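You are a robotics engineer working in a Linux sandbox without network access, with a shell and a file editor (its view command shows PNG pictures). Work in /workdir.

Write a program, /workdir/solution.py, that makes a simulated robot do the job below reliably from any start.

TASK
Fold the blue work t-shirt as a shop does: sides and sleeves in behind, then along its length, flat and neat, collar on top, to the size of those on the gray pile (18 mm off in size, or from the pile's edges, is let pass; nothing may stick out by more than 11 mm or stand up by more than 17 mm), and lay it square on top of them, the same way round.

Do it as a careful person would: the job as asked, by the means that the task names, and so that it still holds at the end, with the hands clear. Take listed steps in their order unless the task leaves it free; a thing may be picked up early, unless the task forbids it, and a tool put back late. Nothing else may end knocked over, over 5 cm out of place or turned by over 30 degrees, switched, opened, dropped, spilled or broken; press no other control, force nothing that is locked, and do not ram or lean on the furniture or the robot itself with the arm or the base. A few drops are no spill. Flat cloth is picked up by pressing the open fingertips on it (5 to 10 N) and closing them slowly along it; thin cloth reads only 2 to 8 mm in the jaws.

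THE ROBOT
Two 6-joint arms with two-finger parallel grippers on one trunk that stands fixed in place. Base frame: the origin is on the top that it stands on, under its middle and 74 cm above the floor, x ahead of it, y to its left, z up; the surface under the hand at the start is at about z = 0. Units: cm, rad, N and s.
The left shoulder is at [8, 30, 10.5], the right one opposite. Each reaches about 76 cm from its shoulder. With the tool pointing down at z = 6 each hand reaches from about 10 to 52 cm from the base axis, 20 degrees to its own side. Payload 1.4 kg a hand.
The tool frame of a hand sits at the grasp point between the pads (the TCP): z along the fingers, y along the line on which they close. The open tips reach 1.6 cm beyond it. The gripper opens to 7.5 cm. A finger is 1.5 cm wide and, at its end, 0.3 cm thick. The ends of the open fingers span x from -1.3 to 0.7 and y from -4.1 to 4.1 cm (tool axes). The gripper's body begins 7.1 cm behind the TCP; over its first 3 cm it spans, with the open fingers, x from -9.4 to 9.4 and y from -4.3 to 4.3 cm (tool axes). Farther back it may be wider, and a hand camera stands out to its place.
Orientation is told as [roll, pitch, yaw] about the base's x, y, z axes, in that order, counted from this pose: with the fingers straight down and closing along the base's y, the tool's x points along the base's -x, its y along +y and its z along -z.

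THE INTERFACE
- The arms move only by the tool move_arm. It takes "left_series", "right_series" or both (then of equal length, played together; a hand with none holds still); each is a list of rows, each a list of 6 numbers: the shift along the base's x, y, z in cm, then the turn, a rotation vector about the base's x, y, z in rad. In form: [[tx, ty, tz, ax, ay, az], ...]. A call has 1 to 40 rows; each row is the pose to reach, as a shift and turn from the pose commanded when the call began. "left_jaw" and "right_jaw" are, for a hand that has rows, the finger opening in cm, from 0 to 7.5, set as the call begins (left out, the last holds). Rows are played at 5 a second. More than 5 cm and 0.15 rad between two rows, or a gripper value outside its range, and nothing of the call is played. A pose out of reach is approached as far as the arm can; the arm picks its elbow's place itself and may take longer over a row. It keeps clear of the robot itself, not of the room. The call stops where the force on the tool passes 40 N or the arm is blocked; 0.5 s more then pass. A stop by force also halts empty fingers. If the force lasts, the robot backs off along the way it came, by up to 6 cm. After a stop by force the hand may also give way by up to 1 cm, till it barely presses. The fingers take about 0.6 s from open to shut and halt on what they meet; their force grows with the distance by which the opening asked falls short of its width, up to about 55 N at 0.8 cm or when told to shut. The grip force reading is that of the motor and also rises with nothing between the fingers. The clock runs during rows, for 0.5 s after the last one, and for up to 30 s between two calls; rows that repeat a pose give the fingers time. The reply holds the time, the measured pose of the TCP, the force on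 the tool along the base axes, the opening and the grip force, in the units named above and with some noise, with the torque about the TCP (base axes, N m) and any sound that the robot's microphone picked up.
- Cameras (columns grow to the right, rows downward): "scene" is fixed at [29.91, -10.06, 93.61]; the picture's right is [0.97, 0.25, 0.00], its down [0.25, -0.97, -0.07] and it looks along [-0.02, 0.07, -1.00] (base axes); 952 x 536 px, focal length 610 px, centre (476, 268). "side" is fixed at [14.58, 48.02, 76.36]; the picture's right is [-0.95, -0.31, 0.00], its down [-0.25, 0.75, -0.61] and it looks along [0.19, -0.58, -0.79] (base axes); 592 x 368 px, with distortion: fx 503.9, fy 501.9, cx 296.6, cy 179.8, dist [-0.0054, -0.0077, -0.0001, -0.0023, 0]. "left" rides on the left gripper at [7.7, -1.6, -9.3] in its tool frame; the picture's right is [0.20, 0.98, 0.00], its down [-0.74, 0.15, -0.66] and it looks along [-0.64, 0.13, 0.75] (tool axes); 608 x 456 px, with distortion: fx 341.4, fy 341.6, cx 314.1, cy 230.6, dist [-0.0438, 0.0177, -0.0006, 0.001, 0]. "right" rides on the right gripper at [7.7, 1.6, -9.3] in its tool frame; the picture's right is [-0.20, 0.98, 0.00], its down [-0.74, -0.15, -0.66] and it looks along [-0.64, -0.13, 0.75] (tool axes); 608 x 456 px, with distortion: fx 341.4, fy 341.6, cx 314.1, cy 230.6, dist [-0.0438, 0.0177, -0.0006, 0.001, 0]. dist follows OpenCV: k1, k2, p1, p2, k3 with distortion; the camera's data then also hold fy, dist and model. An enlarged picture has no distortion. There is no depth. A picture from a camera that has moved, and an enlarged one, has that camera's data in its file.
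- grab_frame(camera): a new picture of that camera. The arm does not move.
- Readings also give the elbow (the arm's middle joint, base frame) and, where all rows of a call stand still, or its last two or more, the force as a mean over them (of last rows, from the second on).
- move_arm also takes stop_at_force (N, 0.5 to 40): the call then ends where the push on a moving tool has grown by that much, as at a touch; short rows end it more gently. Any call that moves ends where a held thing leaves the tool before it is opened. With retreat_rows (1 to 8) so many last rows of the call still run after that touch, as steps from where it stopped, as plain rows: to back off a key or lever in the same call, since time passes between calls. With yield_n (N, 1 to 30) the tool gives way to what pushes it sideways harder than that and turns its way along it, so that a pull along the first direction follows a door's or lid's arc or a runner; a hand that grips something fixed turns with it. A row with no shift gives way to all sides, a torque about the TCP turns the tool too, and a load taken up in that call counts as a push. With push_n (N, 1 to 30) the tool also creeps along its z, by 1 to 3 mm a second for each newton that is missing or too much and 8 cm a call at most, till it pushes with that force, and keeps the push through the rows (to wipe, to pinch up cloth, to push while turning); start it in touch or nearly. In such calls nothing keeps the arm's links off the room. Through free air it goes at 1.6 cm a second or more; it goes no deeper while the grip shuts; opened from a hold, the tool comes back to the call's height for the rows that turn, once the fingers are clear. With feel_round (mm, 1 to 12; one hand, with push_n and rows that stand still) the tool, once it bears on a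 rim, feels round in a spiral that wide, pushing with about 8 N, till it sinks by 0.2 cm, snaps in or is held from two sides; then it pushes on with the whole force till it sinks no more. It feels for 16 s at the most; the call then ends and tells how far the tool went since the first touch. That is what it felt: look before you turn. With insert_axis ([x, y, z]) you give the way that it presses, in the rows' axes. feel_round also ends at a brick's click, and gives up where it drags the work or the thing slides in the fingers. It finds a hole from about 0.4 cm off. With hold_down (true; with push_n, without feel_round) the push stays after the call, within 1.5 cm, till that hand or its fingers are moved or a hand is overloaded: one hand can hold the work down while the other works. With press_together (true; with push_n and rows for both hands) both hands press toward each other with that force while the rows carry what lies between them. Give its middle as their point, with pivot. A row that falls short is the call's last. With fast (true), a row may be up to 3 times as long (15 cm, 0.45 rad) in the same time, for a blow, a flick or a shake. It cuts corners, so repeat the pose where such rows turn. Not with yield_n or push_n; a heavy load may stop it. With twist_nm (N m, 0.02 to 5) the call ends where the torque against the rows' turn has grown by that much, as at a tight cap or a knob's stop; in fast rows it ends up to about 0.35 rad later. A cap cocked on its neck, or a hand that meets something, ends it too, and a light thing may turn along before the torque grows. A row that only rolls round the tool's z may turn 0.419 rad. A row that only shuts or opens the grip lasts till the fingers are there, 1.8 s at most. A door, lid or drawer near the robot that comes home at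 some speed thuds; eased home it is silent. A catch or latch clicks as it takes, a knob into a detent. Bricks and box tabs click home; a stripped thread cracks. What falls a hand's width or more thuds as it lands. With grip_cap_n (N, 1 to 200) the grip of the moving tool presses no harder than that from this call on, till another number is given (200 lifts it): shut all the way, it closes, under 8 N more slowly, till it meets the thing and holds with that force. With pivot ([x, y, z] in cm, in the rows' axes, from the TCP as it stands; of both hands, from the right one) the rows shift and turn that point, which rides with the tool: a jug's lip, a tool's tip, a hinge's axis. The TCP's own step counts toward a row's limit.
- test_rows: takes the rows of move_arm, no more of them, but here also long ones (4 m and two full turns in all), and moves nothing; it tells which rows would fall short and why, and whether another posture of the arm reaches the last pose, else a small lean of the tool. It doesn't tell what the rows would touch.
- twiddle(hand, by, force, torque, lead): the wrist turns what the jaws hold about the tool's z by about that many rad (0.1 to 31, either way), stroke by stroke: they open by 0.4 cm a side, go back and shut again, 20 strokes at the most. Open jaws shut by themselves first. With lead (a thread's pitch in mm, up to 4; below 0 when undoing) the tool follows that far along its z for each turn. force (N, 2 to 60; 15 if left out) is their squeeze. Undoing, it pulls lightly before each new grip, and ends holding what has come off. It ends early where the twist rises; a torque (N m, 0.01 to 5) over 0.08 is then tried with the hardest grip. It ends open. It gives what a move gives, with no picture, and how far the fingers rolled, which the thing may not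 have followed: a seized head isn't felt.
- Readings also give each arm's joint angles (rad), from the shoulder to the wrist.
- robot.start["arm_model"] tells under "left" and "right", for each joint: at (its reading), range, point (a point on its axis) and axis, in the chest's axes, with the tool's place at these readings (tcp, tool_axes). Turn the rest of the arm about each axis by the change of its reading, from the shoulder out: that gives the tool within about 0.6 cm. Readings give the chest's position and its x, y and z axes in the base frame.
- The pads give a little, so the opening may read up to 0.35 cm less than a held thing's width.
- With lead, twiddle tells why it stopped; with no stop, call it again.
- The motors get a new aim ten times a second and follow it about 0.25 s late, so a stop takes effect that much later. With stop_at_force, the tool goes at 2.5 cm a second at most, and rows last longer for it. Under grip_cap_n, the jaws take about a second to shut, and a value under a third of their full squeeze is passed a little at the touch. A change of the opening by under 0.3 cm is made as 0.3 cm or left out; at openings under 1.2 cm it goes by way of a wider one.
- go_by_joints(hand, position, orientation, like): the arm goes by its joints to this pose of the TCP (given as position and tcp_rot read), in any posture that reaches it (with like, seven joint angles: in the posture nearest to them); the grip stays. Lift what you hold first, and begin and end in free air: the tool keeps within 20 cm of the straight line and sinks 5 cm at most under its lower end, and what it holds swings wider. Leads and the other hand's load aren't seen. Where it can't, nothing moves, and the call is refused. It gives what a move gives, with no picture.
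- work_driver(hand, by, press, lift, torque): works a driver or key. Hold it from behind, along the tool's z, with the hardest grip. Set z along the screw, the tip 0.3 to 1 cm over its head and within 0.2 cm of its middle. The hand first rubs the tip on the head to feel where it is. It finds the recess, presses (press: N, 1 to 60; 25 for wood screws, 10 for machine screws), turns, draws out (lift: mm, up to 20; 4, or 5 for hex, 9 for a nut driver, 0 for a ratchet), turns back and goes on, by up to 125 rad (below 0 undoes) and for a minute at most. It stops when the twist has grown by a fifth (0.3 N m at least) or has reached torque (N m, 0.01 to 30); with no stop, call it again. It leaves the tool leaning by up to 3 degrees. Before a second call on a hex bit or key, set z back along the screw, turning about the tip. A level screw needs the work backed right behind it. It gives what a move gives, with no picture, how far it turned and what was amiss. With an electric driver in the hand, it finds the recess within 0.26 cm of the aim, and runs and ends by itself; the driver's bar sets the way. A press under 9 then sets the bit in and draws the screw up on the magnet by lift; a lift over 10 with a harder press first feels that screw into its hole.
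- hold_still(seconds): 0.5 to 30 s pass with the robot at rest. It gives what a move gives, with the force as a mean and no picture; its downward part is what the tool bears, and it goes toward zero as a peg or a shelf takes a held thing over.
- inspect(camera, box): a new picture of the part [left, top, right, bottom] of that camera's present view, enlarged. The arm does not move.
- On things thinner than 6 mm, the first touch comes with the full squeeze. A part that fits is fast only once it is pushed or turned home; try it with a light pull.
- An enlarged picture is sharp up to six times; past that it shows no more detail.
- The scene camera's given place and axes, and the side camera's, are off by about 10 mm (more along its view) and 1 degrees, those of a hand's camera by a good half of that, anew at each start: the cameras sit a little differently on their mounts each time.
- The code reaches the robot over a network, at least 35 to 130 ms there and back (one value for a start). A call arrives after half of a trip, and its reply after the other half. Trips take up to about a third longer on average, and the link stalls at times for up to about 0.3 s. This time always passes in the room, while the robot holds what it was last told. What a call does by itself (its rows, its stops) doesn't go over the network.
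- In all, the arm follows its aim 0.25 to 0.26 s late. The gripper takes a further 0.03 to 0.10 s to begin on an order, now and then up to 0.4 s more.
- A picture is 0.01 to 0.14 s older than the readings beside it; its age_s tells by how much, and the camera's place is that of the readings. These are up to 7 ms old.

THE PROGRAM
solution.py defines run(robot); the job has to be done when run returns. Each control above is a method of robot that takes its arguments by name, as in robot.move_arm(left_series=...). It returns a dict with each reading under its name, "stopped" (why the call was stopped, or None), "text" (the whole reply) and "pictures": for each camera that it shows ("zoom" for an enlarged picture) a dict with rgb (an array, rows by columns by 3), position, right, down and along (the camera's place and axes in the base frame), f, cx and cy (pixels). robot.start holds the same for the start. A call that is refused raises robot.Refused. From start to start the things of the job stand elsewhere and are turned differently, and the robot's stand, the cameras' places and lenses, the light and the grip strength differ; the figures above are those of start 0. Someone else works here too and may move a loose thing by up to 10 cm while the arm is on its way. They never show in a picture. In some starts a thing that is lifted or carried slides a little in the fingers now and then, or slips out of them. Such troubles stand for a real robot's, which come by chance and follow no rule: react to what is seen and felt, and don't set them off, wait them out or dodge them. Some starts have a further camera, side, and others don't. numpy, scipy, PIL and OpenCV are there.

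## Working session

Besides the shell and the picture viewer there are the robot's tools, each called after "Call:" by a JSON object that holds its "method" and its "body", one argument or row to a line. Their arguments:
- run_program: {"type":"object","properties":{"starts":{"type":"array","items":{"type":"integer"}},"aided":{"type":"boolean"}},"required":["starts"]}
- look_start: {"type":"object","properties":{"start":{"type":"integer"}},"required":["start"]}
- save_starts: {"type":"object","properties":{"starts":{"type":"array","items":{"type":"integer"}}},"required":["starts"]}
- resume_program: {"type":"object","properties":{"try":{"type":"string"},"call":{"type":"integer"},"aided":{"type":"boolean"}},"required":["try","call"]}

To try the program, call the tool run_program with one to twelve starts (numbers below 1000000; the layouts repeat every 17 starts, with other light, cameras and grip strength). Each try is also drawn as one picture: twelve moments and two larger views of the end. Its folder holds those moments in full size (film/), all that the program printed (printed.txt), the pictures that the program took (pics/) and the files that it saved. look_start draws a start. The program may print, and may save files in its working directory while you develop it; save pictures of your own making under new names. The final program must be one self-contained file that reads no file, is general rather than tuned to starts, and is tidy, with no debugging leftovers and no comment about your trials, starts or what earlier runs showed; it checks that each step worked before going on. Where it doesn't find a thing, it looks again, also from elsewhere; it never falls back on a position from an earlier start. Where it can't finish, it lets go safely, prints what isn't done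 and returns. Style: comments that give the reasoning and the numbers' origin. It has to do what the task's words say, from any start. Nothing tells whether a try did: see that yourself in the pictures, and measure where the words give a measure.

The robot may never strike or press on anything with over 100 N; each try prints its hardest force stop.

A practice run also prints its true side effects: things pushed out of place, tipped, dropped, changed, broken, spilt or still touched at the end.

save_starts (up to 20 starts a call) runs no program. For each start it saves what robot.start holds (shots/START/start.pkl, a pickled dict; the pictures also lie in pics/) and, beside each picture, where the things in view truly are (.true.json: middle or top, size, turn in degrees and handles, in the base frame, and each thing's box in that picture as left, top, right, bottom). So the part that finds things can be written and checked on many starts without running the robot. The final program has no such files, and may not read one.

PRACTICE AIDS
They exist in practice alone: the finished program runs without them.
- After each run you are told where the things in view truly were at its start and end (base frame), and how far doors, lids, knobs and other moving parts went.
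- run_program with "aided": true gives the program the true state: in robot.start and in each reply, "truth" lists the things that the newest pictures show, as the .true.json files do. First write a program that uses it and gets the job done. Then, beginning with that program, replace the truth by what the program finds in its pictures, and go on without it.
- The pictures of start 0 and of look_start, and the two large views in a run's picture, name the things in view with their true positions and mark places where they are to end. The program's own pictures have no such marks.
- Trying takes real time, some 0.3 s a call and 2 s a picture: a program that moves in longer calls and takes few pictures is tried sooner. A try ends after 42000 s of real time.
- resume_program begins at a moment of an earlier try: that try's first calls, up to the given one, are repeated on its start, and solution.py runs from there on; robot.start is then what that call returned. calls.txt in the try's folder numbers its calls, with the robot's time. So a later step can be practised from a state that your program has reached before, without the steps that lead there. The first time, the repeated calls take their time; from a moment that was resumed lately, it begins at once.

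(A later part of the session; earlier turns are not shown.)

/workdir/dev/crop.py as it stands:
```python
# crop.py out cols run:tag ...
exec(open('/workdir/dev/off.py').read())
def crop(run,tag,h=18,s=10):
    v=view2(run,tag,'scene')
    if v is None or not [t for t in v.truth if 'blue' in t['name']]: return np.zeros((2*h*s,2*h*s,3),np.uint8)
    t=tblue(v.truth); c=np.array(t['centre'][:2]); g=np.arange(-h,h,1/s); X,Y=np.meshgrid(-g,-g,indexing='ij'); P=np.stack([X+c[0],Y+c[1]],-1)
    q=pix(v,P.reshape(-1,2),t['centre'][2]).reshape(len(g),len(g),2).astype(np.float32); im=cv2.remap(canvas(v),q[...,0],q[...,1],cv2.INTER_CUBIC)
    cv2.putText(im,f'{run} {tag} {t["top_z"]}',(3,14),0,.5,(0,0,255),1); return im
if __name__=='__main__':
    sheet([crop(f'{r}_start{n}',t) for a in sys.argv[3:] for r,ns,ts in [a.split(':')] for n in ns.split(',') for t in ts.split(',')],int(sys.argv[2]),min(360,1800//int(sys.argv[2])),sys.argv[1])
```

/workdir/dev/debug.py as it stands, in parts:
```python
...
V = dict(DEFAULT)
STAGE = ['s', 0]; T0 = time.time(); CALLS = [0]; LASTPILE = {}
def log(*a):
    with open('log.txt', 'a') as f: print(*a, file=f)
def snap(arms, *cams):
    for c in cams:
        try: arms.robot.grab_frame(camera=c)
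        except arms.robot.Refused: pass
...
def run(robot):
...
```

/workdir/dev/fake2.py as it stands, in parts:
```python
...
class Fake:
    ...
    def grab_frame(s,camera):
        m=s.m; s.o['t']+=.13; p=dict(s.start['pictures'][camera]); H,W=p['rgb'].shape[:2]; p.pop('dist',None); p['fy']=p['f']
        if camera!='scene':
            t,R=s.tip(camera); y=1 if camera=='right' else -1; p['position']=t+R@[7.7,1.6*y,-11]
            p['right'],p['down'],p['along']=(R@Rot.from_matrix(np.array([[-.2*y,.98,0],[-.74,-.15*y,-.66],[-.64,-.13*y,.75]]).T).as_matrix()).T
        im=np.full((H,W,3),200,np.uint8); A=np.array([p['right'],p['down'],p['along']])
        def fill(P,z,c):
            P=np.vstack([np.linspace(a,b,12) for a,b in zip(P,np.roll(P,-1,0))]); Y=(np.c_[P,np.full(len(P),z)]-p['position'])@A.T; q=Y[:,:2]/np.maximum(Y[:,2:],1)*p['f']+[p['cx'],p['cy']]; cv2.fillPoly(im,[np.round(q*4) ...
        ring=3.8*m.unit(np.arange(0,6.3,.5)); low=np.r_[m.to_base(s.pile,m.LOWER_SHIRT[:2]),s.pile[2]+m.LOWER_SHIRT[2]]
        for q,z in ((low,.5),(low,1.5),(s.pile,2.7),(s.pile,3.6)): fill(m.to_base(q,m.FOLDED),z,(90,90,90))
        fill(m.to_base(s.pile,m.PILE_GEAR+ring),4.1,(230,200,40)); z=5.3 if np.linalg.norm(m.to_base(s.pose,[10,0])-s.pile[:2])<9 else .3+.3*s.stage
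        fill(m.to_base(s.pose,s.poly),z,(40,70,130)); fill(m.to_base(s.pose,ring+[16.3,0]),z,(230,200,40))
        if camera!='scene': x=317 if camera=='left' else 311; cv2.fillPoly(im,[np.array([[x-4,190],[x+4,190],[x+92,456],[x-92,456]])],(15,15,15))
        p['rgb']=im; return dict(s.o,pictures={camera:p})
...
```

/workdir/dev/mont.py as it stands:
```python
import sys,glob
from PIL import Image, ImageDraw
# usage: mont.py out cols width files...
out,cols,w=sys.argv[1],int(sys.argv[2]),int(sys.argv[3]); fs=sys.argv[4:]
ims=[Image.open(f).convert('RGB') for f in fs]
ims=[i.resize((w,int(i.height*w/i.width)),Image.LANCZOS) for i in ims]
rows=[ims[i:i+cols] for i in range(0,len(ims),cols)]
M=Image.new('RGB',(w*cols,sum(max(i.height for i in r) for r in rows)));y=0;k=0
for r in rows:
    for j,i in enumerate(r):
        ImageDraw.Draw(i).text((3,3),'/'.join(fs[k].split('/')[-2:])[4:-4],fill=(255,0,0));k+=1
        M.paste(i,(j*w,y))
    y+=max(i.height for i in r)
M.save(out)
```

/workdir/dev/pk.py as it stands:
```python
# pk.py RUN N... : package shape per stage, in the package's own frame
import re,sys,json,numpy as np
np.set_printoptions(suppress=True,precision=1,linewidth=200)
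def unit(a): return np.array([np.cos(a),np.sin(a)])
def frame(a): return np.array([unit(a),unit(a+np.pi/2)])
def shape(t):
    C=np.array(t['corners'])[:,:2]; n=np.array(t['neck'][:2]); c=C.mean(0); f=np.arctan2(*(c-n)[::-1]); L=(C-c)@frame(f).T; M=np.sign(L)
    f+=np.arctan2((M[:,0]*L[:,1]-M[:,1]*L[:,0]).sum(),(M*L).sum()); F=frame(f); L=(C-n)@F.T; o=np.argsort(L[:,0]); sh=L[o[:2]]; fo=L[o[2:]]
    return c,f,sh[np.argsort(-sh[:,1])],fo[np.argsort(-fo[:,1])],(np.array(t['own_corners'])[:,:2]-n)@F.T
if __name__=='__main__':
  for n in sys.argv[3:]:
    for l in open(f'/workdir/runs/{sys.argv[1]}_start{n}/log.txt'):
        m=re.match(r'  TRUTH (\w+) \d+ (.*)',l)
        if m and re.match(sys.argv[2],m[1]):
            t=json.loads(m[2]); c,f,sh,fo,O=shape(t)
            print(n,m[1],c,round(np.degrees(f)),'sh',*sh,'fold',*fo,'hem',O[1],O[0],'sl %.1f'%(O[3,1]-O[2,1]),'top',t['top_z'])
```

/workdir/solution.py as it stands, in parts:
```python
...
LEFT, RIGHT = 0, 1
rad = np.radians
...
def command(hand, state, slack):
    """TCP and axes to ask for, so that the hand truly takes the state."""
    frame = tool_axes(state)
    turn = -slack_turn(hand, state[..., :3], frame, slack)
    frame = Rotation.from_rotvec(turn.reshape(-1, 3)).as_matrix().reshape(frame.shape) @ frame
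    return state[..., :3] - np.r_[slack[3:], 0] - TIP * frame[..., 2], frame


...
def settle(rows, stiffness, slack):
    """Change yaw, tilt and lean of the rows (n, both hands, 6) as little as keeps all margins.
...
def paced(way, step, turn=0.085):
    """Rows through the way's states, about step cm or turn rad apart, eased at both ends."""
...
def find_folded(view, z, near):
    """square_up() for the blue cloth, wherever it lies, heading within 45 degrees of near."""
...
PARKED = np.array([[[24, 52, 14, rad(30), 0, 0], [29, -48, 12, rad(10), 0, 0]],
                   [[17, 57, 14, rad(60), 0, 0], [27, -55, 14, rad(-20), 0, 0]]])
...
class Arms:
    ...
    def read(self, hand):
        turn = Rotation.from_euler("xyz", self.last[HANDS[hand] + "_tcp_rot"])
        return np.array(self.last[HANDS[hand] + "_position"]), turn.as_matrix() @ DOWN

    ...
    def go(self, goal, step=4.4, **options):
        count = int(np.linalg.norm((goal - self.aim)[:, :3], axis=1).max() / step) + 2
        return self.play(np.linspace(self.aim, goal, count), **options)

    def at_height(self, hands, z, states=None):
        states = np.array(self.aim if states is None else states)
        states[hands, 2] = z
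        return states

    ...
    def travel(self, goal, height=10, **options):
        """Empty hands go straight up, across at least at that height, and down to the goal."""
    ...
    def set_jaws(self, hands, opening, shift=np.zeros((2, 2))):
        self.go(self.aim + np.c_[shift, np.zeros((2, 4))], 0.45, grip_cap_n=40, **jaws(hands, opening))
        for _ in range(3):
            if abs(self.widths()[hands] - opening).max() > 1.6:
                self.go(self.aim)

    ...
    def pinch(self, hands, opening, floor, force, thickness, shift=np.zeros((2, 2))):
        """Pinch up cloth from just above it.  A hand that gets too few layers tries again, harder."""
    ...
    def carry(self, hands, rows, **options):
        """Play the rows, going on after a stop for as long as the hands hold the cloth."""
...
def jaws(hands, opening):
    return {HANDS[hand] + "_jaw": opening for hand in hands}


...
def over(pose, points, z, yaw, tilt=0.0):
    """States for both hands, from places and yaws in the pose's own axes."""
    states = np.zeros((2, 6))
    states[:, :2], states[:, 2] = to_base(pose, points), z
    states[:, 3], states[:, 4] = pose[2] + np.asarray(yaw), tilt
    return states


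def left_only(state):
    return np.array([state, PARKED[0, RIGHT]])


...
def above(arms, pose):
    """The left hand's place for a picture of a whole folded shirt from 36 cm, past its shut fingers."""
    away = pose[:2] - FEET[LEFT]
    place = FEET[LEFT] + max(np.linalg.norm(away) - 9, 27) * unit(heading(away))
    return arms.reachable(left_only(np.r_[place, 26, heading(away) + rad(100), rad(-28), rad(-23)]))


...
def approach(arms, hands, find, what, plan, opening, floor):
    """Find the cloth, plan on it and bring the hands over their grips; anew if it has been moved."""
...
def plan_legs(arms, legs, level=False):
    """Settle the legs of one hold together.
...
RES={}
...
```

View /tmp/m.png

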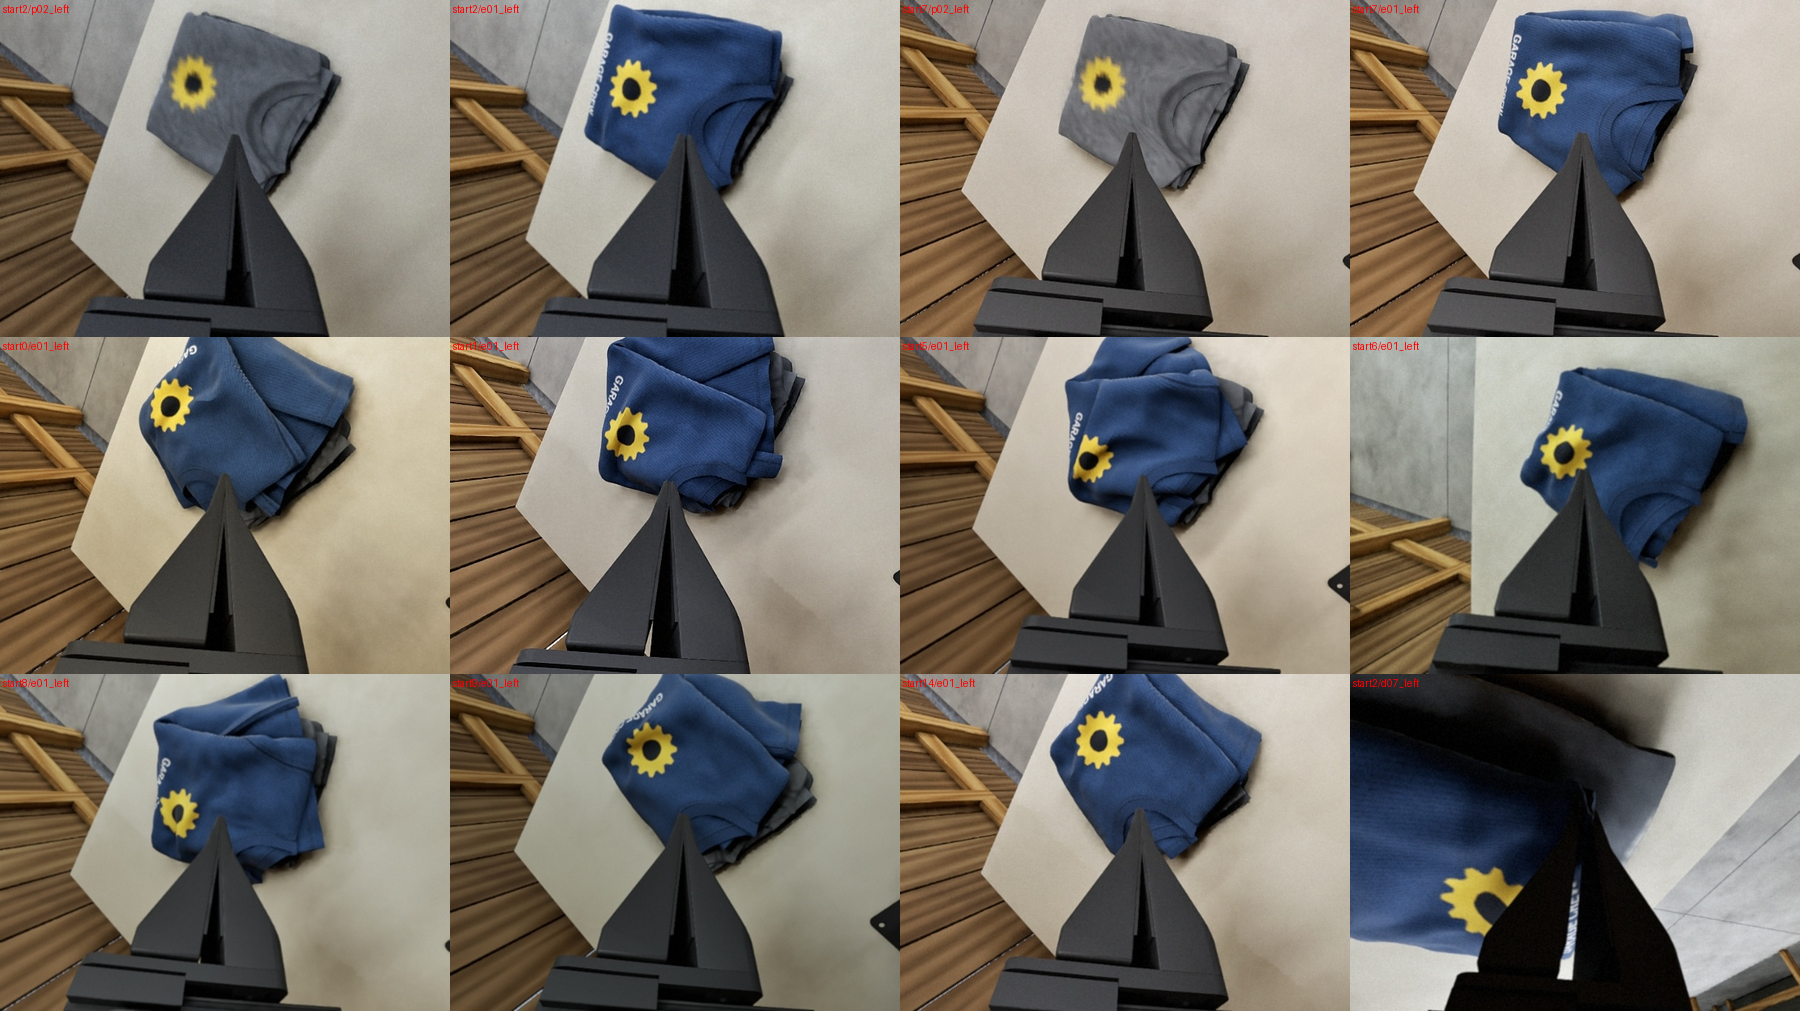

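```bash
cd /workdir; ls runs | sed 's/_start.*//' | uniq -c | tr '\n' ' '; ls old; for r in 002 003 004 005 006 007 008 009 010 011; do f=$(ls runs/${r}_start*/solution.py | head -1); echo "== $f"; grep -E '^def ' $f | sed 's/(.*//; s/def //' | tr '\n' ' ' | cut -c1-700; echo; grep -E '^VAR' $f | cut -c1-900; done
```

```text
      1 002       6 003      12 004      12 005       8 006      12 007      12 008       1 009       4 010      12 011      12 012       1 013       1 014       1 015       1 016       1 017       1 018      12 020 src011
src012
src018
== runs/002_start0/solution.py
rz ry rx orient bearing ik shirt_frame P run 

== runs/003_start1/solution.py
rz ry rx orient bearing ik shirt_frame P best pile_frame run 

== runs/004_start0/solution.py
log P unit heading wrap tool margin plan line blue shirt_frame pile_frame carry park side_fold run 

VAR={29.9: {}, 6.1: {'arc': True}, 34.0: {'high': True, 'inset': 3.5, 'open3': 5}, 3.7: {'open2': 6.5, 'turn': False}, 21.8: {'mode': 'one'}, 14.0: {'mode': 'one', 'open2': 7, 'high': True}, 24.4: {'arc': True, 'open2': 6.5, 'open': 3.0}, 10.0: {'open': 3.0, 'inset': 0, 'open3': 7.5}, 10.5: {'arc': True, 'turn': False, 'open2': 5.5, 'inset': 2, 'open3': 7.5}, 14.2: {'open': 5.0, 'open2': 5.5}, 6.5: {'mode': 'one', 'arc': True, 'open2': 6}, 27.8: {'high': True, 'arc': True, 'open2': 5.5, 'turn': False}}
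== runs/005_start0/solution.py
log unit heading wrap tool arm margin gap plan plan2 quality line legal blue shirt_frame pile_frame pinch grip_leans prepare carry side_fold bezier run 

VAR={29.9: {'iron': True}, 6.1: {'drag': ((3, 3), (7, 2)), 'high': True}, 34.0: {'w': 7.2, 'off': (10, 60), 'first': 1, 'drag': ((4, 3), (3, 4))}, 3.7: {'w': 9.2, 'off': (10, 80), 'tilt': 0}, 21.8: {'first': 1, 'arc': 8, 'open2': 6.0, 'hemv': 4.0, 'iron': True}, 14.0: {'mode': 'M', 'arc': 15}, 24.4: {'high': True, 'half': (9.8, 10.3)}, 29.3: {'w': 9.2, 'open2': 3.5, 'open': 2.0}, 31.0: {'w': 7.2, 'off': (15, 65), 'iron': True, 'first': 1, 'drag': ((4, 3), (3, 4)), 'high': True}, 10.5: {'mode': 'M', 'arc': 10, 'w': 7.2}, 14.2: {'off': (10, 30), 'reach': 63, 'open': 2.0}, 6.5: {'mode': 'M', 'arc': 12, 'w': 9.2, 'high': True}}
== runs/006_start0/solution.py
log unit heading wrap tool arm margin gap plan plan2 quality line legal blue shirt_frame pile_frame run 

VAR={}
== runs/007_start0/solution.py
log unit heading wrap tool hidden turned command arm margin gap plan plan2 quality line legal blue shirt_frame pile_frame sdist lens rays edges solve hand_error pinch grip_leans prepare carry side_fold bezier quick drag_path run 

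VAR={29.9: {'k': 7, 'h0': 13, 'H': 11, 'zd': 14}, 6.1: {'end': 'R', 'grip': 'M', 'k': 13, 'h0': 16, 'H': 16, 'close': 'still'}, 34.0: {'h0': 13, 'H': 13, 'speed': 55, 'half': (9.0, 10.6), 'zd': 16}, 3.7: {'end': 'R', 'grip': 'M', 'k': 10, 'h0': 15, 'H': 20, 'speed': 60, 'zd': 16}, 21.8: {'k': 7, 'h0': 14, 'H': 20, 'speed': 60, 'close': 'cap'}, 14.0: {'end': 'R', 'grip': 'M', 'k': 13, 'h0': 16, 'H': 15, 'speed': 55, 'zd': 9, 'half': (9.0, 10.6)}, 24.4: {'end': 'R', 'k': 7, 'h0': 18, 'H': 18, 'speed': 24, 'zd': 14, 'close': 'cap'}, 29.3: {'k': 7, 'h0': 15, 'H': 17, 'speed': 24, 'off': (10, 30), 'close': 'still'}, 31.0: {'end': 'R', 'grip': 'M', 'k': 2, 'h0': 12, 'pend': True, 'speed': 60}, 10.5: {'end': 'R', 'grip': 'M', 'k': 15, 'h0': 16, 'H': 8, 'half': (9.0, 10.6)}, 14.2: {'end': 'R', 'k': 4, 'h0': 12, 'pend': True, 'speed': 45, 'zd': 16, 'half': (10.2, 10.6)}, 6.5: {'end': 'R', 'k': 7,
== runs/008_start0/solution.py
log unit heading wrap tool hidden turned command arm margin gap plan lean2 plan2 quality line legal blue shirt_frame pile_frame sdist lens rays edges solve hand_error pinch grip_leans prepare carry side_fold bezier view_pose box quick frame package pile_gap run 

VAR={29.9: {'pats': (5, -5), 'grip': 5.5, 'LQ': 14.5, 'zd': 9, 'f': 73, 'mid': (31, -9)}, 6.1: {'h0': 16, 'H': 15, 'grip': 'F'}, 34.0: {'h0': 19, 'H': 17, 'zd': 7.5, 'pats': (5, -5)}, 22.8: {'f': 73, 'mid': (32, -9), 'h0': 19, 'H': 18, 'sig': 3, 'grip': 10.5, 'LQ': 13.5, 'zd': 11}, 15.1: {'f': 73, 'mid': (32, -9), 'h0': 19, 'H': 16, 'sig': 4, 'grip': 5.5, 'LQ': 14.5, 'pats': (5, -5)}, 14.0: {'h0': 17, 'H': 15, 'sig': 7, 'inset': 2.8, 'over': 1.0}, 24.4: {'h0': 17, 'H': 17, 'speed': 68, 'grip': 2.5, 'stretch': 0.6, 'pats': (5, -5)}, 31.0: {'f': 73, 'mid': (31, -9), 'h0': 18, 'H': 18, 'speed': 40, 'grip':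 8, 'LQ': 14, 'zd': 9.5, 'over': 1.0}, 10.0: {'h0': 18, 'H': 14, 'speed': 60, 'sig': 7, 'open2': 5.0, 'mid': (28.3, -4), 'pats': (5, -5)}, 34.4: {'f': 73, 'mid': (31, -9), 'h0': 16, 'H': 17, 'speed': 60, 'grip': 'F', 'zd': 8, 'open2': 7.0, 'over': 1.0}, -4.6: {'f': 73, 'mid': (31, -9), 'w'
== runs/009_start0/solution.py
log unit heading wrap tool hidden turned command arm margin gap plan lean2 plan2 quality line legal blue shirt_frame pile_frame sdist lens rays edges solve hand_error test st run 

== runs/010_start0/solution.py
log unit heading wrap tool hidden turned command arm margin gap plan lean2 plan2 quality line legal blue shirt_frame pile_frame sdist lens rays edges solve hand_error test st run 

== runs/011_start0/solution.py
unit heading wrap axes to_base to_own outside robust_fit tool_axes slack_turn command arm_shape distances margins settle paced in_work_area blue_outline match find_spread_shirt calibrate pile_edges fit_pile find_pile side_line square_up find_folded draped_outline jaws over left_only observe survey approach plan_legs gap_to_pile with_sides_in plan_side fold_side plan_half fold_length above_pile measure_pile towing_way towed_heading tow judge nudge lay_on_pile run log snap play staged run 

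VAR={29.91: {'h': 14.5, 'speed': 11}, 6.06: {'h': 14.5, 'speed': 24, 'force': 7}, 34.05: {'h': 14.5, 'speed': 52, 'lead': 4}, 22.83: {'h': 15.5, 'speed': 24, 'force': 2.5}, 3.72: {'h': 15.5, 'speed': 11, 'force': 7, 'lead': 4}, 21.78: {'h': 15.5, 'speed': 24, 'yaws': (-72, -72)}, 13.96: {'h': 15.5, 'speed': 52, 'force': 2.5, 'lead': 5}, 24.39: {'h': 16.5, 'speed': 11, 'H': 14, 'at': (3, 0)}, 29.3: {'h': 16.5, 'speed': 24, 'H': 14, 'at': (-3, 0)}, 30.97: {'h': 15.5, 'speed': 52, 'force': 7}, 10.54: {'h': 16.5, 'speed': 52, 'H': 15, 'yaws': (-72, -72), 'lead': 5}, 34.35: {'h': 15.5, 'speed': 24, 'yaws': (-250, -85), 'force': 2.5}}
```

```bash
cd /workdir; grep -n -A14 "'one'" runs/004_start0/solution.py | grep -v VAR= | tail -22 | cut -c1-220; echo ....; grep -n -B1 -A8 "=='M'" runs/005_start0/solution.py | cut -c1-220 | head -50; cd runs; python3 ../dev/mont.py /tmp/m.png 2 900 004_start{5,6}/film.png 005_start{6,12}/film.png
```

```text
....Traceback (most recent call last):
  File "/workdir/runs/../dev/mont.py", line 5, in <module>
    ims=[Image.open(f).convert('RGB') for f in fs]
         ~~~~~~~~~~^^^
    fp = builtins.open(filename, "rb")
FileNotFoundError: [Errno 2] No such file or directory: '004_start6/film.png'
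```

View /tmp/m.png

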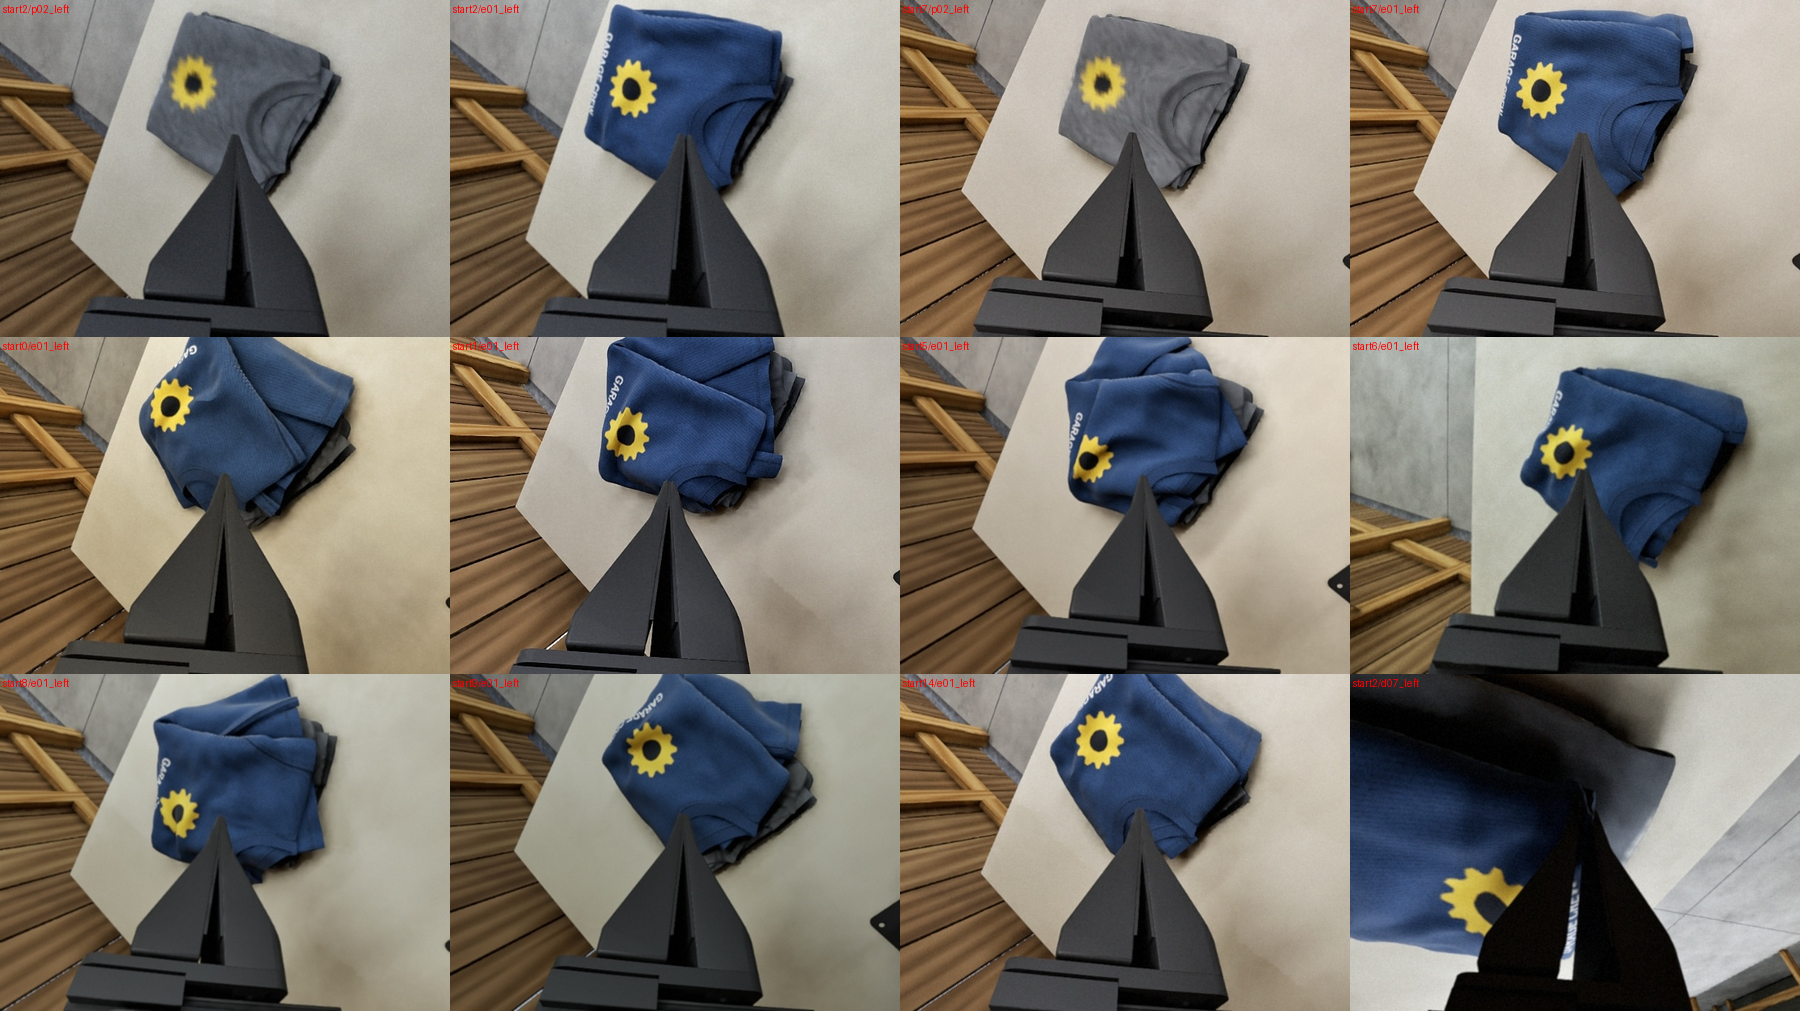

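```bash
cd /workdir; grep -n -A12 '"one"' runs/004_start0/solution.py | grep -v VAR= | tail -26 | cut -c1-200; echo ....; grep -n -A6 '"M"' runs/005_start0/solution.py | cut -c1-200 | head -40; echo ....;  grep -n -A3 '"F"' runs/008_start0/solution.py | cut -c1-200 | head -20; cd runs; python3 ../dev/mont.py /tmp/m.png 2 800 004_start{5,7}/film.png 005_start{7,12}/film.png
```

```text
....
....
```

```bash
cd /workdir; grep -n -A12 'mode' runs/004_start0/solution.py | grep -v VAR= | tail -30 | cut -c1-200; echo ....; grep -n 'mode' runs/005_start0/solution.py | cut -c1-260 | head -20; echo ....;  grep -n "grip'" runs/008_start0/solution.py | cut -c1-260 | head
```

```text
185:    V=dict(half=10.75,high=False,open=4.0,mode='two',arc=False,open2=4.5,inset=1.0,open3=7.0,turn=True); V.update(VAR.get(key,{})); log(V)
186-    hem,u,v=shirt_frame(A.truth); pc,pd,pa=pile_frame(A.truth)
187-    side_fold(A,'a',hem,u,v,1,V)
188-    A.snap('a9','scene')
189-    c=np.array(blue(A.truth)['own_corners'])[:,:2]
190-    a=heading(c[2]-c[1])+np.arctan2(27.5-18.23,38.65); v=unit(a); u=np.array([-v[1],v[0]]); hem=c[1]+18.23*u
191-    side_fold(A,'b',hem,u,v,-1,V)
192-    park(A,'b',left=[25,35,10,rad(-30),0,0],right=[35,-42,10,rad(60),0,0])
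193-    t=blue(A.truth); c=np.array(t['own_corners'])[:,:2]; hem=(c[0]+c[1])/2; a=heading(np.array(t['neck'][:2])-hem); v=unit(a); u=np.array([-v[1],v[0]])
194-    mid=hem+24.2*v; yaw=heading(u)
195-    rise=[(0,.5),(1,6),(4,13),(9,20),(15,24.5)] if V['arc'] else [(0,.5),(0,12),(0,24.5)]
196-    far=pc+pd*12.2
197-    def lay(end,d,yw,z0): return [np.r_[end-d*k,z0+z,yw] for k,z in [(27,21),(19,15),(8,6),(2,2.5)]]
198:    if V['mode']=='two':
199-        def both(w): return [np.r_[w[:2]-8.3*unit(w[3]),w[2:]],np.r_[w[:2]+8.3*unit(w[3]),w[2:]]]
200-        up=[np.r_[mid+v*k,z,yaw] for k,z in rise]
201-        if V['turn']: hd=rad(32); end=np.array([48.,0.])
202-        else: hd=a+np.pi; end=mid-v*12
203-        dn=[np.r_[end-unit(hd)*k,z,hd-np.pi/2] for k,z in [(26,25),(19,16),(8,6),(2,2.)]]
204-        carry(A,'c',HANDS,[[both(w) for w in up[:-1]],[both(w) for w in up[-2:]+dn[:1]],[both(w) for w in dn]],V['open2'],floor=.5)
205-        park(A,'c',left=[25,35,10,rad(20),0,0],right=[35,-35,10,rad(0),0,0])
206-        t=blue(A.truth); C=np.array(t['corners'])[:,:2]; C=C[np.argsort(C@unit(hd))[2:]]; e=C.mean(0); hd=heading(e-np.array(t['neck'][:2]))
207-        g=e-unit(hd)*V['inset']; off=np.pi/2 if V['turn'] else -np.pi/2
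208-        up=[np.r_[g-unit(hd)*k,z,hd+off] for k,z in [(0,1),(1,6),(4,13),(9,20),(14,24)]]
209-        if margin('left',plan('left',line(np.array(up)[:,None])[:,0],first=(0,None))).min()<0:
210-            off=-np.pi/2; up=[np.r_[w[:3],hd+off] for w in up]
--
....
230:    V=dict(half=(10.2,10.5),hemv=2.,high=False,open=2.6,mode='T',first=-1,drag=((3,3),(3,3)),uh=3,tilt=30,w=8.4,open2=4.5,off=(10,50),arc=0,reach=66,iron=False); V.update(VAR.get(key,{})); log(V)
244:    if V['mode']=='T':
286:VAR={29.9: {'iron': True}, 6.1: {'drag': ((3, 3), (7, 2)), 'high': True}, 34.0: {'w': 7.2, 'off': (10, 60), 'first': 1, 'drag': ((4, 3), (3, 4))}, 3.7: {'w': 9.2, 'off': (10, 80), 'tilt': 0}, 21.8: {'first': 1, 'arc': 8, 'open2': 6.0, 'hemv': 4.0, 'iron': 
....
376:    if V['grip']=='D': g=corner-V['inset']*unit(f+rad(40)); rel=rad(-50)
377:    elif V['grip']=='F': g=corner-[1.2,1.6]@frame(f); rel=rad(-90)
379:        e=heading(corner-C[(C@unit(f+np.pi*.75)).argmax()]); g=corner-[V['grip']-.6,V['inset']-.3]@frame(e); rel=rad(-8 if V['f']<85 else -25)
422:VAR={29.9: {'pats': (5, -5), 'grip': 5.5, 'LQ': 14.5, 'zd': 9, 'f': 73, 'mid': (31, -9)}, 6.1: {'h0': 16, 'H': 15, 'grip': 'F'}, 34.0: {'h0': 19, 'H': 17, 'zd': 7.5, 'pats': (5, -5)}, 22.8: {'f': 73, 'mid': (32, -9), 'h0': 19, 'H': 18, 'sig': 3, 'grip': 10
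```

View /tmp/m.png

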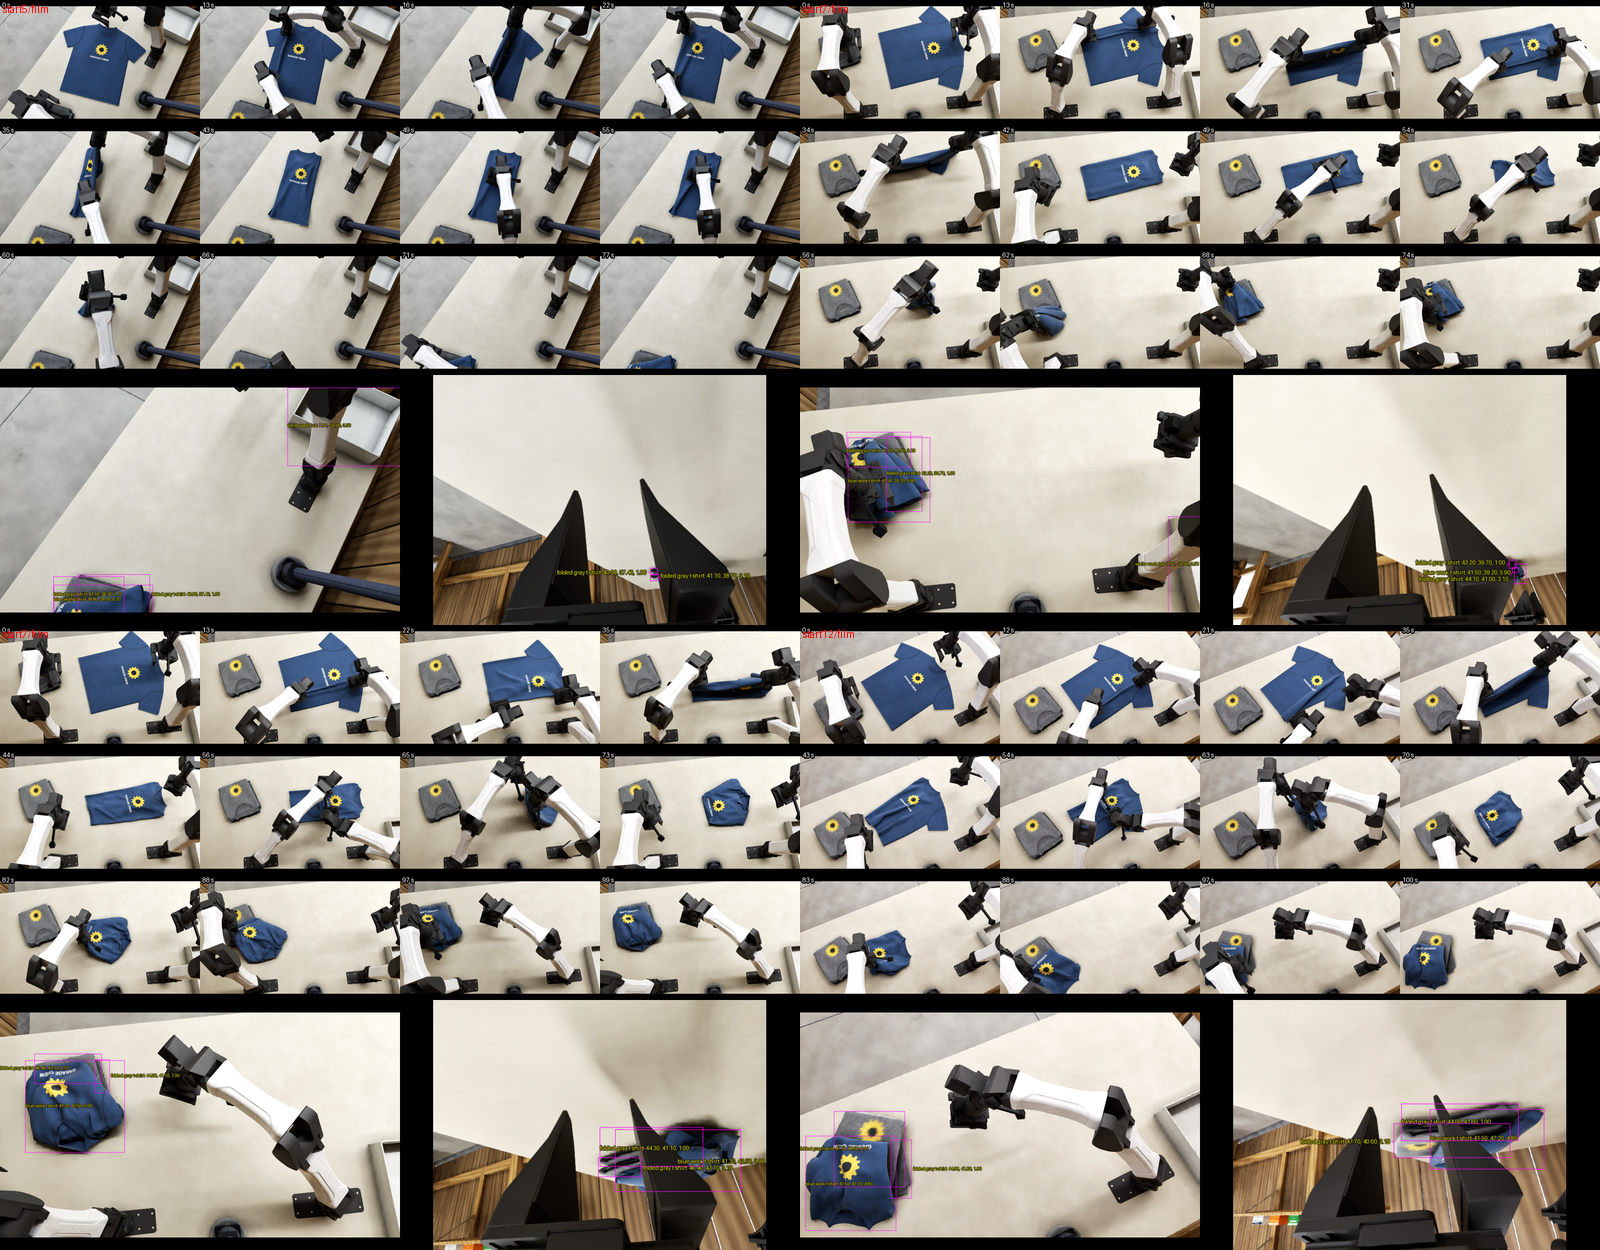

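```bash
cd /workdir; grep -E 'TRUTH (p01|g04)' runs/020_start2/log.txt | cut -c1-30; grep -E '^\[(6[0-9]|7[0-2])\]' runs/020_start2/log.txt; sed -n '62,70p' runs/020_start2/calls.txt | cut -c1-100; cat >> dev/debug.py <<'E'
def exp_lay(arms, pile):
    STAGE[:] = ['d', 0]
    def find(view):
        pose, (side, other, front), hl = find_folded(view, 1.2, 0.2)
        return pose, np.array([np.polyval(front, V['gy']) - V['gx'], V['gy']])
    def plan(found):
        pose, g = found
        up = [left_only(over(pose, g + [x, y], z, rad(-90), rad(t))[LEFT]) for x, y, z, t in V['up']]
        legs = [paced(up, 2.6, .12)]
        for leg in V['legs']:
            legs.append(paced([legs[-1][-1]] + [left_only(over(pile, [x, y], z, rad(-90 + a), rad(t))[LEFT]) for x, y, z, a, t in leg], 2.6, .12))
        return plan_legs(arms, legs)
    _, legs = approach(arms, [LEFT], find, "the folded shirt", plan, V['open2'], 1.0)
    arms.pinch([LEFT], V['open2'], 1.0, 7, 0.25)
    for leg in legs:
        arms.carry([LEFT], leg); snap(arms, 'scene', 'left')
    arms.go(arms.at_height([LEFT], 5.8)); arms.set_jaws([LEFT], 5)
    STAGE[:] = ['e', 0]; arms.travel(above(arms, pile), 13, **jaws([LEFT], 7.5)); snap(arms, 'left', 'scene')
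E
cat > /tmp/mk.py <<'E'
import sys; sys.path.insert(0,'/workdir/dev'); from mk2 import mk
def path(l,h=24,t=-15,t2=-25):
    m=max(l,22); return [[0,.5,0,0,l],[-2,6,0,0,l],[-7,12.5,0,0,l],[-13,18,0,t/2,m],[-17,h,0,t,m],[-14,h-.5,0,t,m],[-8,20,0,t,m],[0,11.5,0,(t+t2)/2,l],[6,5,0,t2,l],[8,3,.2,t2,l],[10,2.2,.3,t2,l]]
D=dict(half=(8.8,9.5,9.8),f=10,neck=12,inset=2.2,open1=6,at=0.3,path=path(14),k=6,v1=2.8,v2=2.6,press=8,thick=.3,pause=1,corner=(1.4,1.8),zd=8.5,zl=6.5,force=6,bend=14,bias=(0,-.1),vt=2.2,
 gx=1.4,gy=0,open2=6,up=[[0,0,1,0],[0,0,6,0],[-3,0,13,0],[-8,0,20,-10],[-13,0,25,-20]],legs=[[[-15,0,26,0,-25]],[[-9,0,22,0,-20],[0,0,14,0,-10]],[[5,0,9.5,0,0],[8,0,7.3,0,0],[10.3,0,6.5,0,0]]])
if __name__=='__main__':
    mk(D,{},{'020_start2':("exp_lay(arms,pile)",eval(sys.argv[1]) if len(sys.argv)>1 else {})})
E
python3 /tmp/mk.py; cat > /tmp/show.sh <<'E'
cd /workdir; a=$(ls -d runs/*_start* | tail -1 | cut -c6-); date; echo $a
python3 dev/pk.py ${a%%_*} '[dez]0' ${a##*start}; grep -A1 -E '^\[[0-9]+\] . (carry|go<set_jaws<pinch)|!!|PILE' runs/$a/log.txt | cut -c1-130 | grep -E 'left|right|!!|PILE'
cd runs; python3 ../dev/mont.py /tmp/m1.png 5 360 $(ls $a/[de]0*_left.jpg | tail -5); t=$(ls $a/[de]0*_left.jpg | tail -5 | sed 's/.*\///; s/_.*//' | tr '\n' ',' | sed 's/,$//'); python3 ../dev/crop.py /tmp/m2.png 5 ${a%%_*}:${a##*start}:$t; python3 -c "
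import cv2,numpy as np
cv2.imwrite('/tmp/m.png',np.vstack([cv2.imread('/tmp/m1.png'),cv2.imread('/tmp/m2.png')]))"
E
cat > /tmp/t5.py <<'E'
import sys; sys.argv=sys.argv[:1]; exec(open('/workdir/dev/fake2.py').read())
os.makedirs('/tmp/fx',exist_ok=True); os.chdir('/tmp/fx'); os.system('rm -f *')
sp=importlib.util.spec_from_file_location('sol','/workdir/solution.py'); m=importlib.util.module_from_spec(sp); sp.loader.exec_module(m)
f=Fake(2,m); f.start['t']=5; f.pose=np.array([24.,-4,.25]); f.poly=np.clip(f.poly,[-9,-10],[22.5,10]); f.stage=3
for r in m.RES.values(): r['mounts']=np.zeros((3,6)); r['slack']=np.zeros((2,5))
for h,n in enumerate(m.HANDS):
    t,R=m.command(h,m.settle([m.PARKED[1]],[1,.3,.3],np.zeros((2,5)))[0][h],np.zeros(5)); f.start[n+'_position']=f.o[n+'_position']=list(t); f.start[n+'_tcp_rot']=f.o[n+'_tcp_rot']=list(Rot.from_matrix(R@m.DOWN).as_euler('xyz'))
m.run(f); print(''.join(l[:110].rstrip()+'\n' for l in open('log.txt').readlines()[1:]))
E
timeout 100 python3 /tmp/t5.py | grep -A1 -E 'carry|!!'
```

```text
  TRUTH g04 60 {"centre": [36.
  TRUTH p01 66 {"centre": [36.
[63] g go<set_jaws<fold_length n=1 t=106.7 real=2706 
[64] g fold_length<g<run n=3 t=107.9 real=2761 
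[65] p travel<locate_pile<lay_on_pile n=24 t=113.5 real=2788 
[67] p travel<lay_on_pile<g n=11 t=117.4 real=2802 
[69] p travel<observe<approach n=15 t=122.0 real=2819 
[71] p travel<approach<slide n=20 t=127.0 real=2837 
62 105.7 s grab_frame
63 106.7 s move_arm
64 107.9 s move_arm
65 113.5 s move_arm
66 113.6 s grab_frame
67 117.4 s move_arm
68 117.5 s grab_frame
69 122.0 s move_arm
70 122.1 s grab_frame
[] ['020_start2']Traceback (most recent call last):
  File "/tmp/t5.py", line 8, in <module>
    m.run(f); print(''.join(l[:110].rstrip()+'\n' for l in open('log.txt').readlines()[1:]))
    ~~~~~^^^
  File "/workdir/solution.py", line 1170, in run
    STAGE[:] = ['z', 0]; snap(arms, 'scene', 'side'); return
                         ~~~~^^^^^^^^^^^^^^^^^^^^^^^
  File "/workdir/solution.py", line 1121, in snap
    try: arms.robot.grab_frame(camera=c)
         ~~~~~~~~~~~~~~~~~~~~~^^^^^^^^^^
  File "/workdir/solution.py", line 1129, in grab_frame
    o = s.r.grab_frame(camera=camera); CALLS[0] += 1; p = o['pictures'][camera]
  File "<string>", line 37, in grab_frame
KeyError: 'side'
```

```bash
cd /workdir; sed -i "s/        m=s.m; s.o\['t'\]+=.13;/        if camera=='side': raise s.Refused()\n        m=s.m; s.o['t']+=.13;/" dev/fake2.py; timeout 100 python3 /tmp/t5.py | grep -A1 -E 'carry|!!'
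```

```text
[8] d carry<exp_lay<<module> n=12 t=12.5 real=1
     left [31.89 -1.96 25.  ] [-77.  19.  21.] err [0. 0. 0.] F [-0.2, 0.5, -0.7] w 0.7
--
[11] d carry<exp_lay<<module> n=16 t=16.5 real=1
     left [33.41 35.67 26.  ] [-83.  24.   3.] err [ 0. -0.  0.] F [-0.2, 0.5, -0.7] w 0.7
[14] d carry<exp_lay<<module> n=9 t=19.2 real=1
     left [48.3 37.5 14. ] [-83.   7.   0.] err [ 0. -0. -0.] F [-0.2, 0.5, -0.7] w 0.7
[17] d carry<exp_lay<<module> n=6 t=21.2 real=1
     left [58.52 38.76  6.5 ] [-83.  11.   0.] err [ 0.  0. -0.] F [-0.2, 0.5, -0.7] w 0.7
```

Call:
{"method": "resume_program", "body": {
  "try": "020_start2",
  "call": 66,
  "aided": true
}}

```text
start 2: the program ran to its end; ended at 148 s after 26 calls; force stops 0; side effects: none; picture: runs/021_start2/film.png
truly, at the start (base frame, cm): blue work t-shirt middle [38.2, -10.4, 0.2], its own corners (two of the hem, then the upper outer ends) [[52.4, 18.0, 0.2], [16.4, 12.6, 0.3], [13.0, -27.0, 0.3], [67.2, -18.9, 0.3]], the middle of its top edge [41.5, -32.5, 0.2], 100% lying open; folded gray t-shirt middle [48.3, 37.5, 3.1], turned 97.0 degrees; folded gray t-shirt middle [47.1, 36.5, 1.0], turned 94.0 degrees; white wash tub middle [7.0, -56.0, 3.5], turned 90.0 degrees
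truly, at the end (base frame, cm): blue work t-shirt middle [48.9, 37.8, 5.5], its own corners (two of the hem, then the upper outer ends) [[36.5, 33.2, 4.9], [37.2, 41.7, 4.7], [41.7, 36.2, 6.6], [44.9, 39.7, 5.6]], the middle of its top edge [37.5, 37.1, 6.6], 27% lying open; folded gray t-shirt middle [48.3, 37.5, 3.1], turned 97.0 degrees; white wash tub middle [7.0, -56.0, 3.5], turned 90.0 degrees; folded gray t-shirt middle [47.1, 36.5, 1.0], turned 94.0 degrees
```

```bash
bash /tmp/show.sh
```

```text
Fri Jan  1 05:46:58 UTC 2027
021_start2
2 d01 [35.7 -1.9] 14 sh [ 0.7 12.2] [  1.1 -10.2] fold [22.2 10.4] [21.9 -8.5] hem [1.2 5.6] [ 1.2 -3.1] sl 1.6 top 4.0
2 d02 [35.7 -1.9] 14 sh [ 0.7 12.2] [  1.1 -10.2] fold [22.2 10.4] [21.9 -8.5] hem [1.2 5.6] [ 1.2 -3.1] sl 1.6 top 4.0
2 d03 [31.6 -3.2] 19 sh [2.9 5.6] [ 0.6 -9.1] fold [8.4 8.5] [ 7.5 -8.9] hem [ 8.8 -1.6] [ 2.6 -3.1] sl -1.0 top 27.4
2 d04 [33.  34.1] -12 sh [-0.3  8.1] [ 2.6 -7.6] fold [9.1 4.5] [ 9.4 -7.2] hem [6.3 3.7] [ 2.3 -1.4] sl 2.1 top 27.9
2 d05 [40.5 35.9] 10 sh [-1.   5.5] [  0.7 -10.2] fold [17.7  6.6] [ 16.7 -11.8] hem [3.3 2.8] [ 0.5 -3.2] sl 2.2 top 16.7
2 d06 [48.5 37.6] 4 sh [1.  9.9] [  1.2 -10.9] fold [21.8  8.6] [ 22. -10.] hem [0.1 4.1] [-1.3 -3.9] sl 3.2 top 8.6
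2 e01 [49.1 37.6] 4 sh [ 0.9 10.4] [  1.2 -10.8] fold [22.3  9.1] [22.2 -9.8] hem [0.  4.6] [-1.3 -3.8] sl 3.3 top 8.3
2 z00 [49.1 37.6] 4 sh [ 0.9 10.4] [  1.2 -10.8] fold [22.3  9.1] [22.2 -9.8] hem [0.  4.6] [-1.3 -3.8] sl 3.3 top 8.3
  PILE d01 [48.3, 37.5, 3.1] 7.0
  PILE d01 [47.1, 36.5, 1.0] 4.0
     left [44.52 -0.18  0.53] [-77.  -0.   7.] err [-0.34 -0.16  1.39] F [0.9, -1.2, 5.4] w 0.59
     left [32.2  -2.99 24.33] [-78.  16.  18.] err [-0.01  0.01 -0.67] F [3.3, -5.6, 4.7] w 0.59
     left [33.11 35.54 25.75] [-83.  20.   3.] err [-0.3  -0.14 -0.25] F [1.9, 0.7, 2.8] w 0.59
     left [48.12 37.42 13.98] [-83.   4.   0.] err [-0.18 -0.08 -0.02] F [-5.2, -0.9, -3.2] w 0.59
     left [58.25 38.66  6.4 ] [-83.   8.   0.] err [-0.28 -0.1  -0.1 ] F [-8.1, -1.3, -2.3] w 0.59
```

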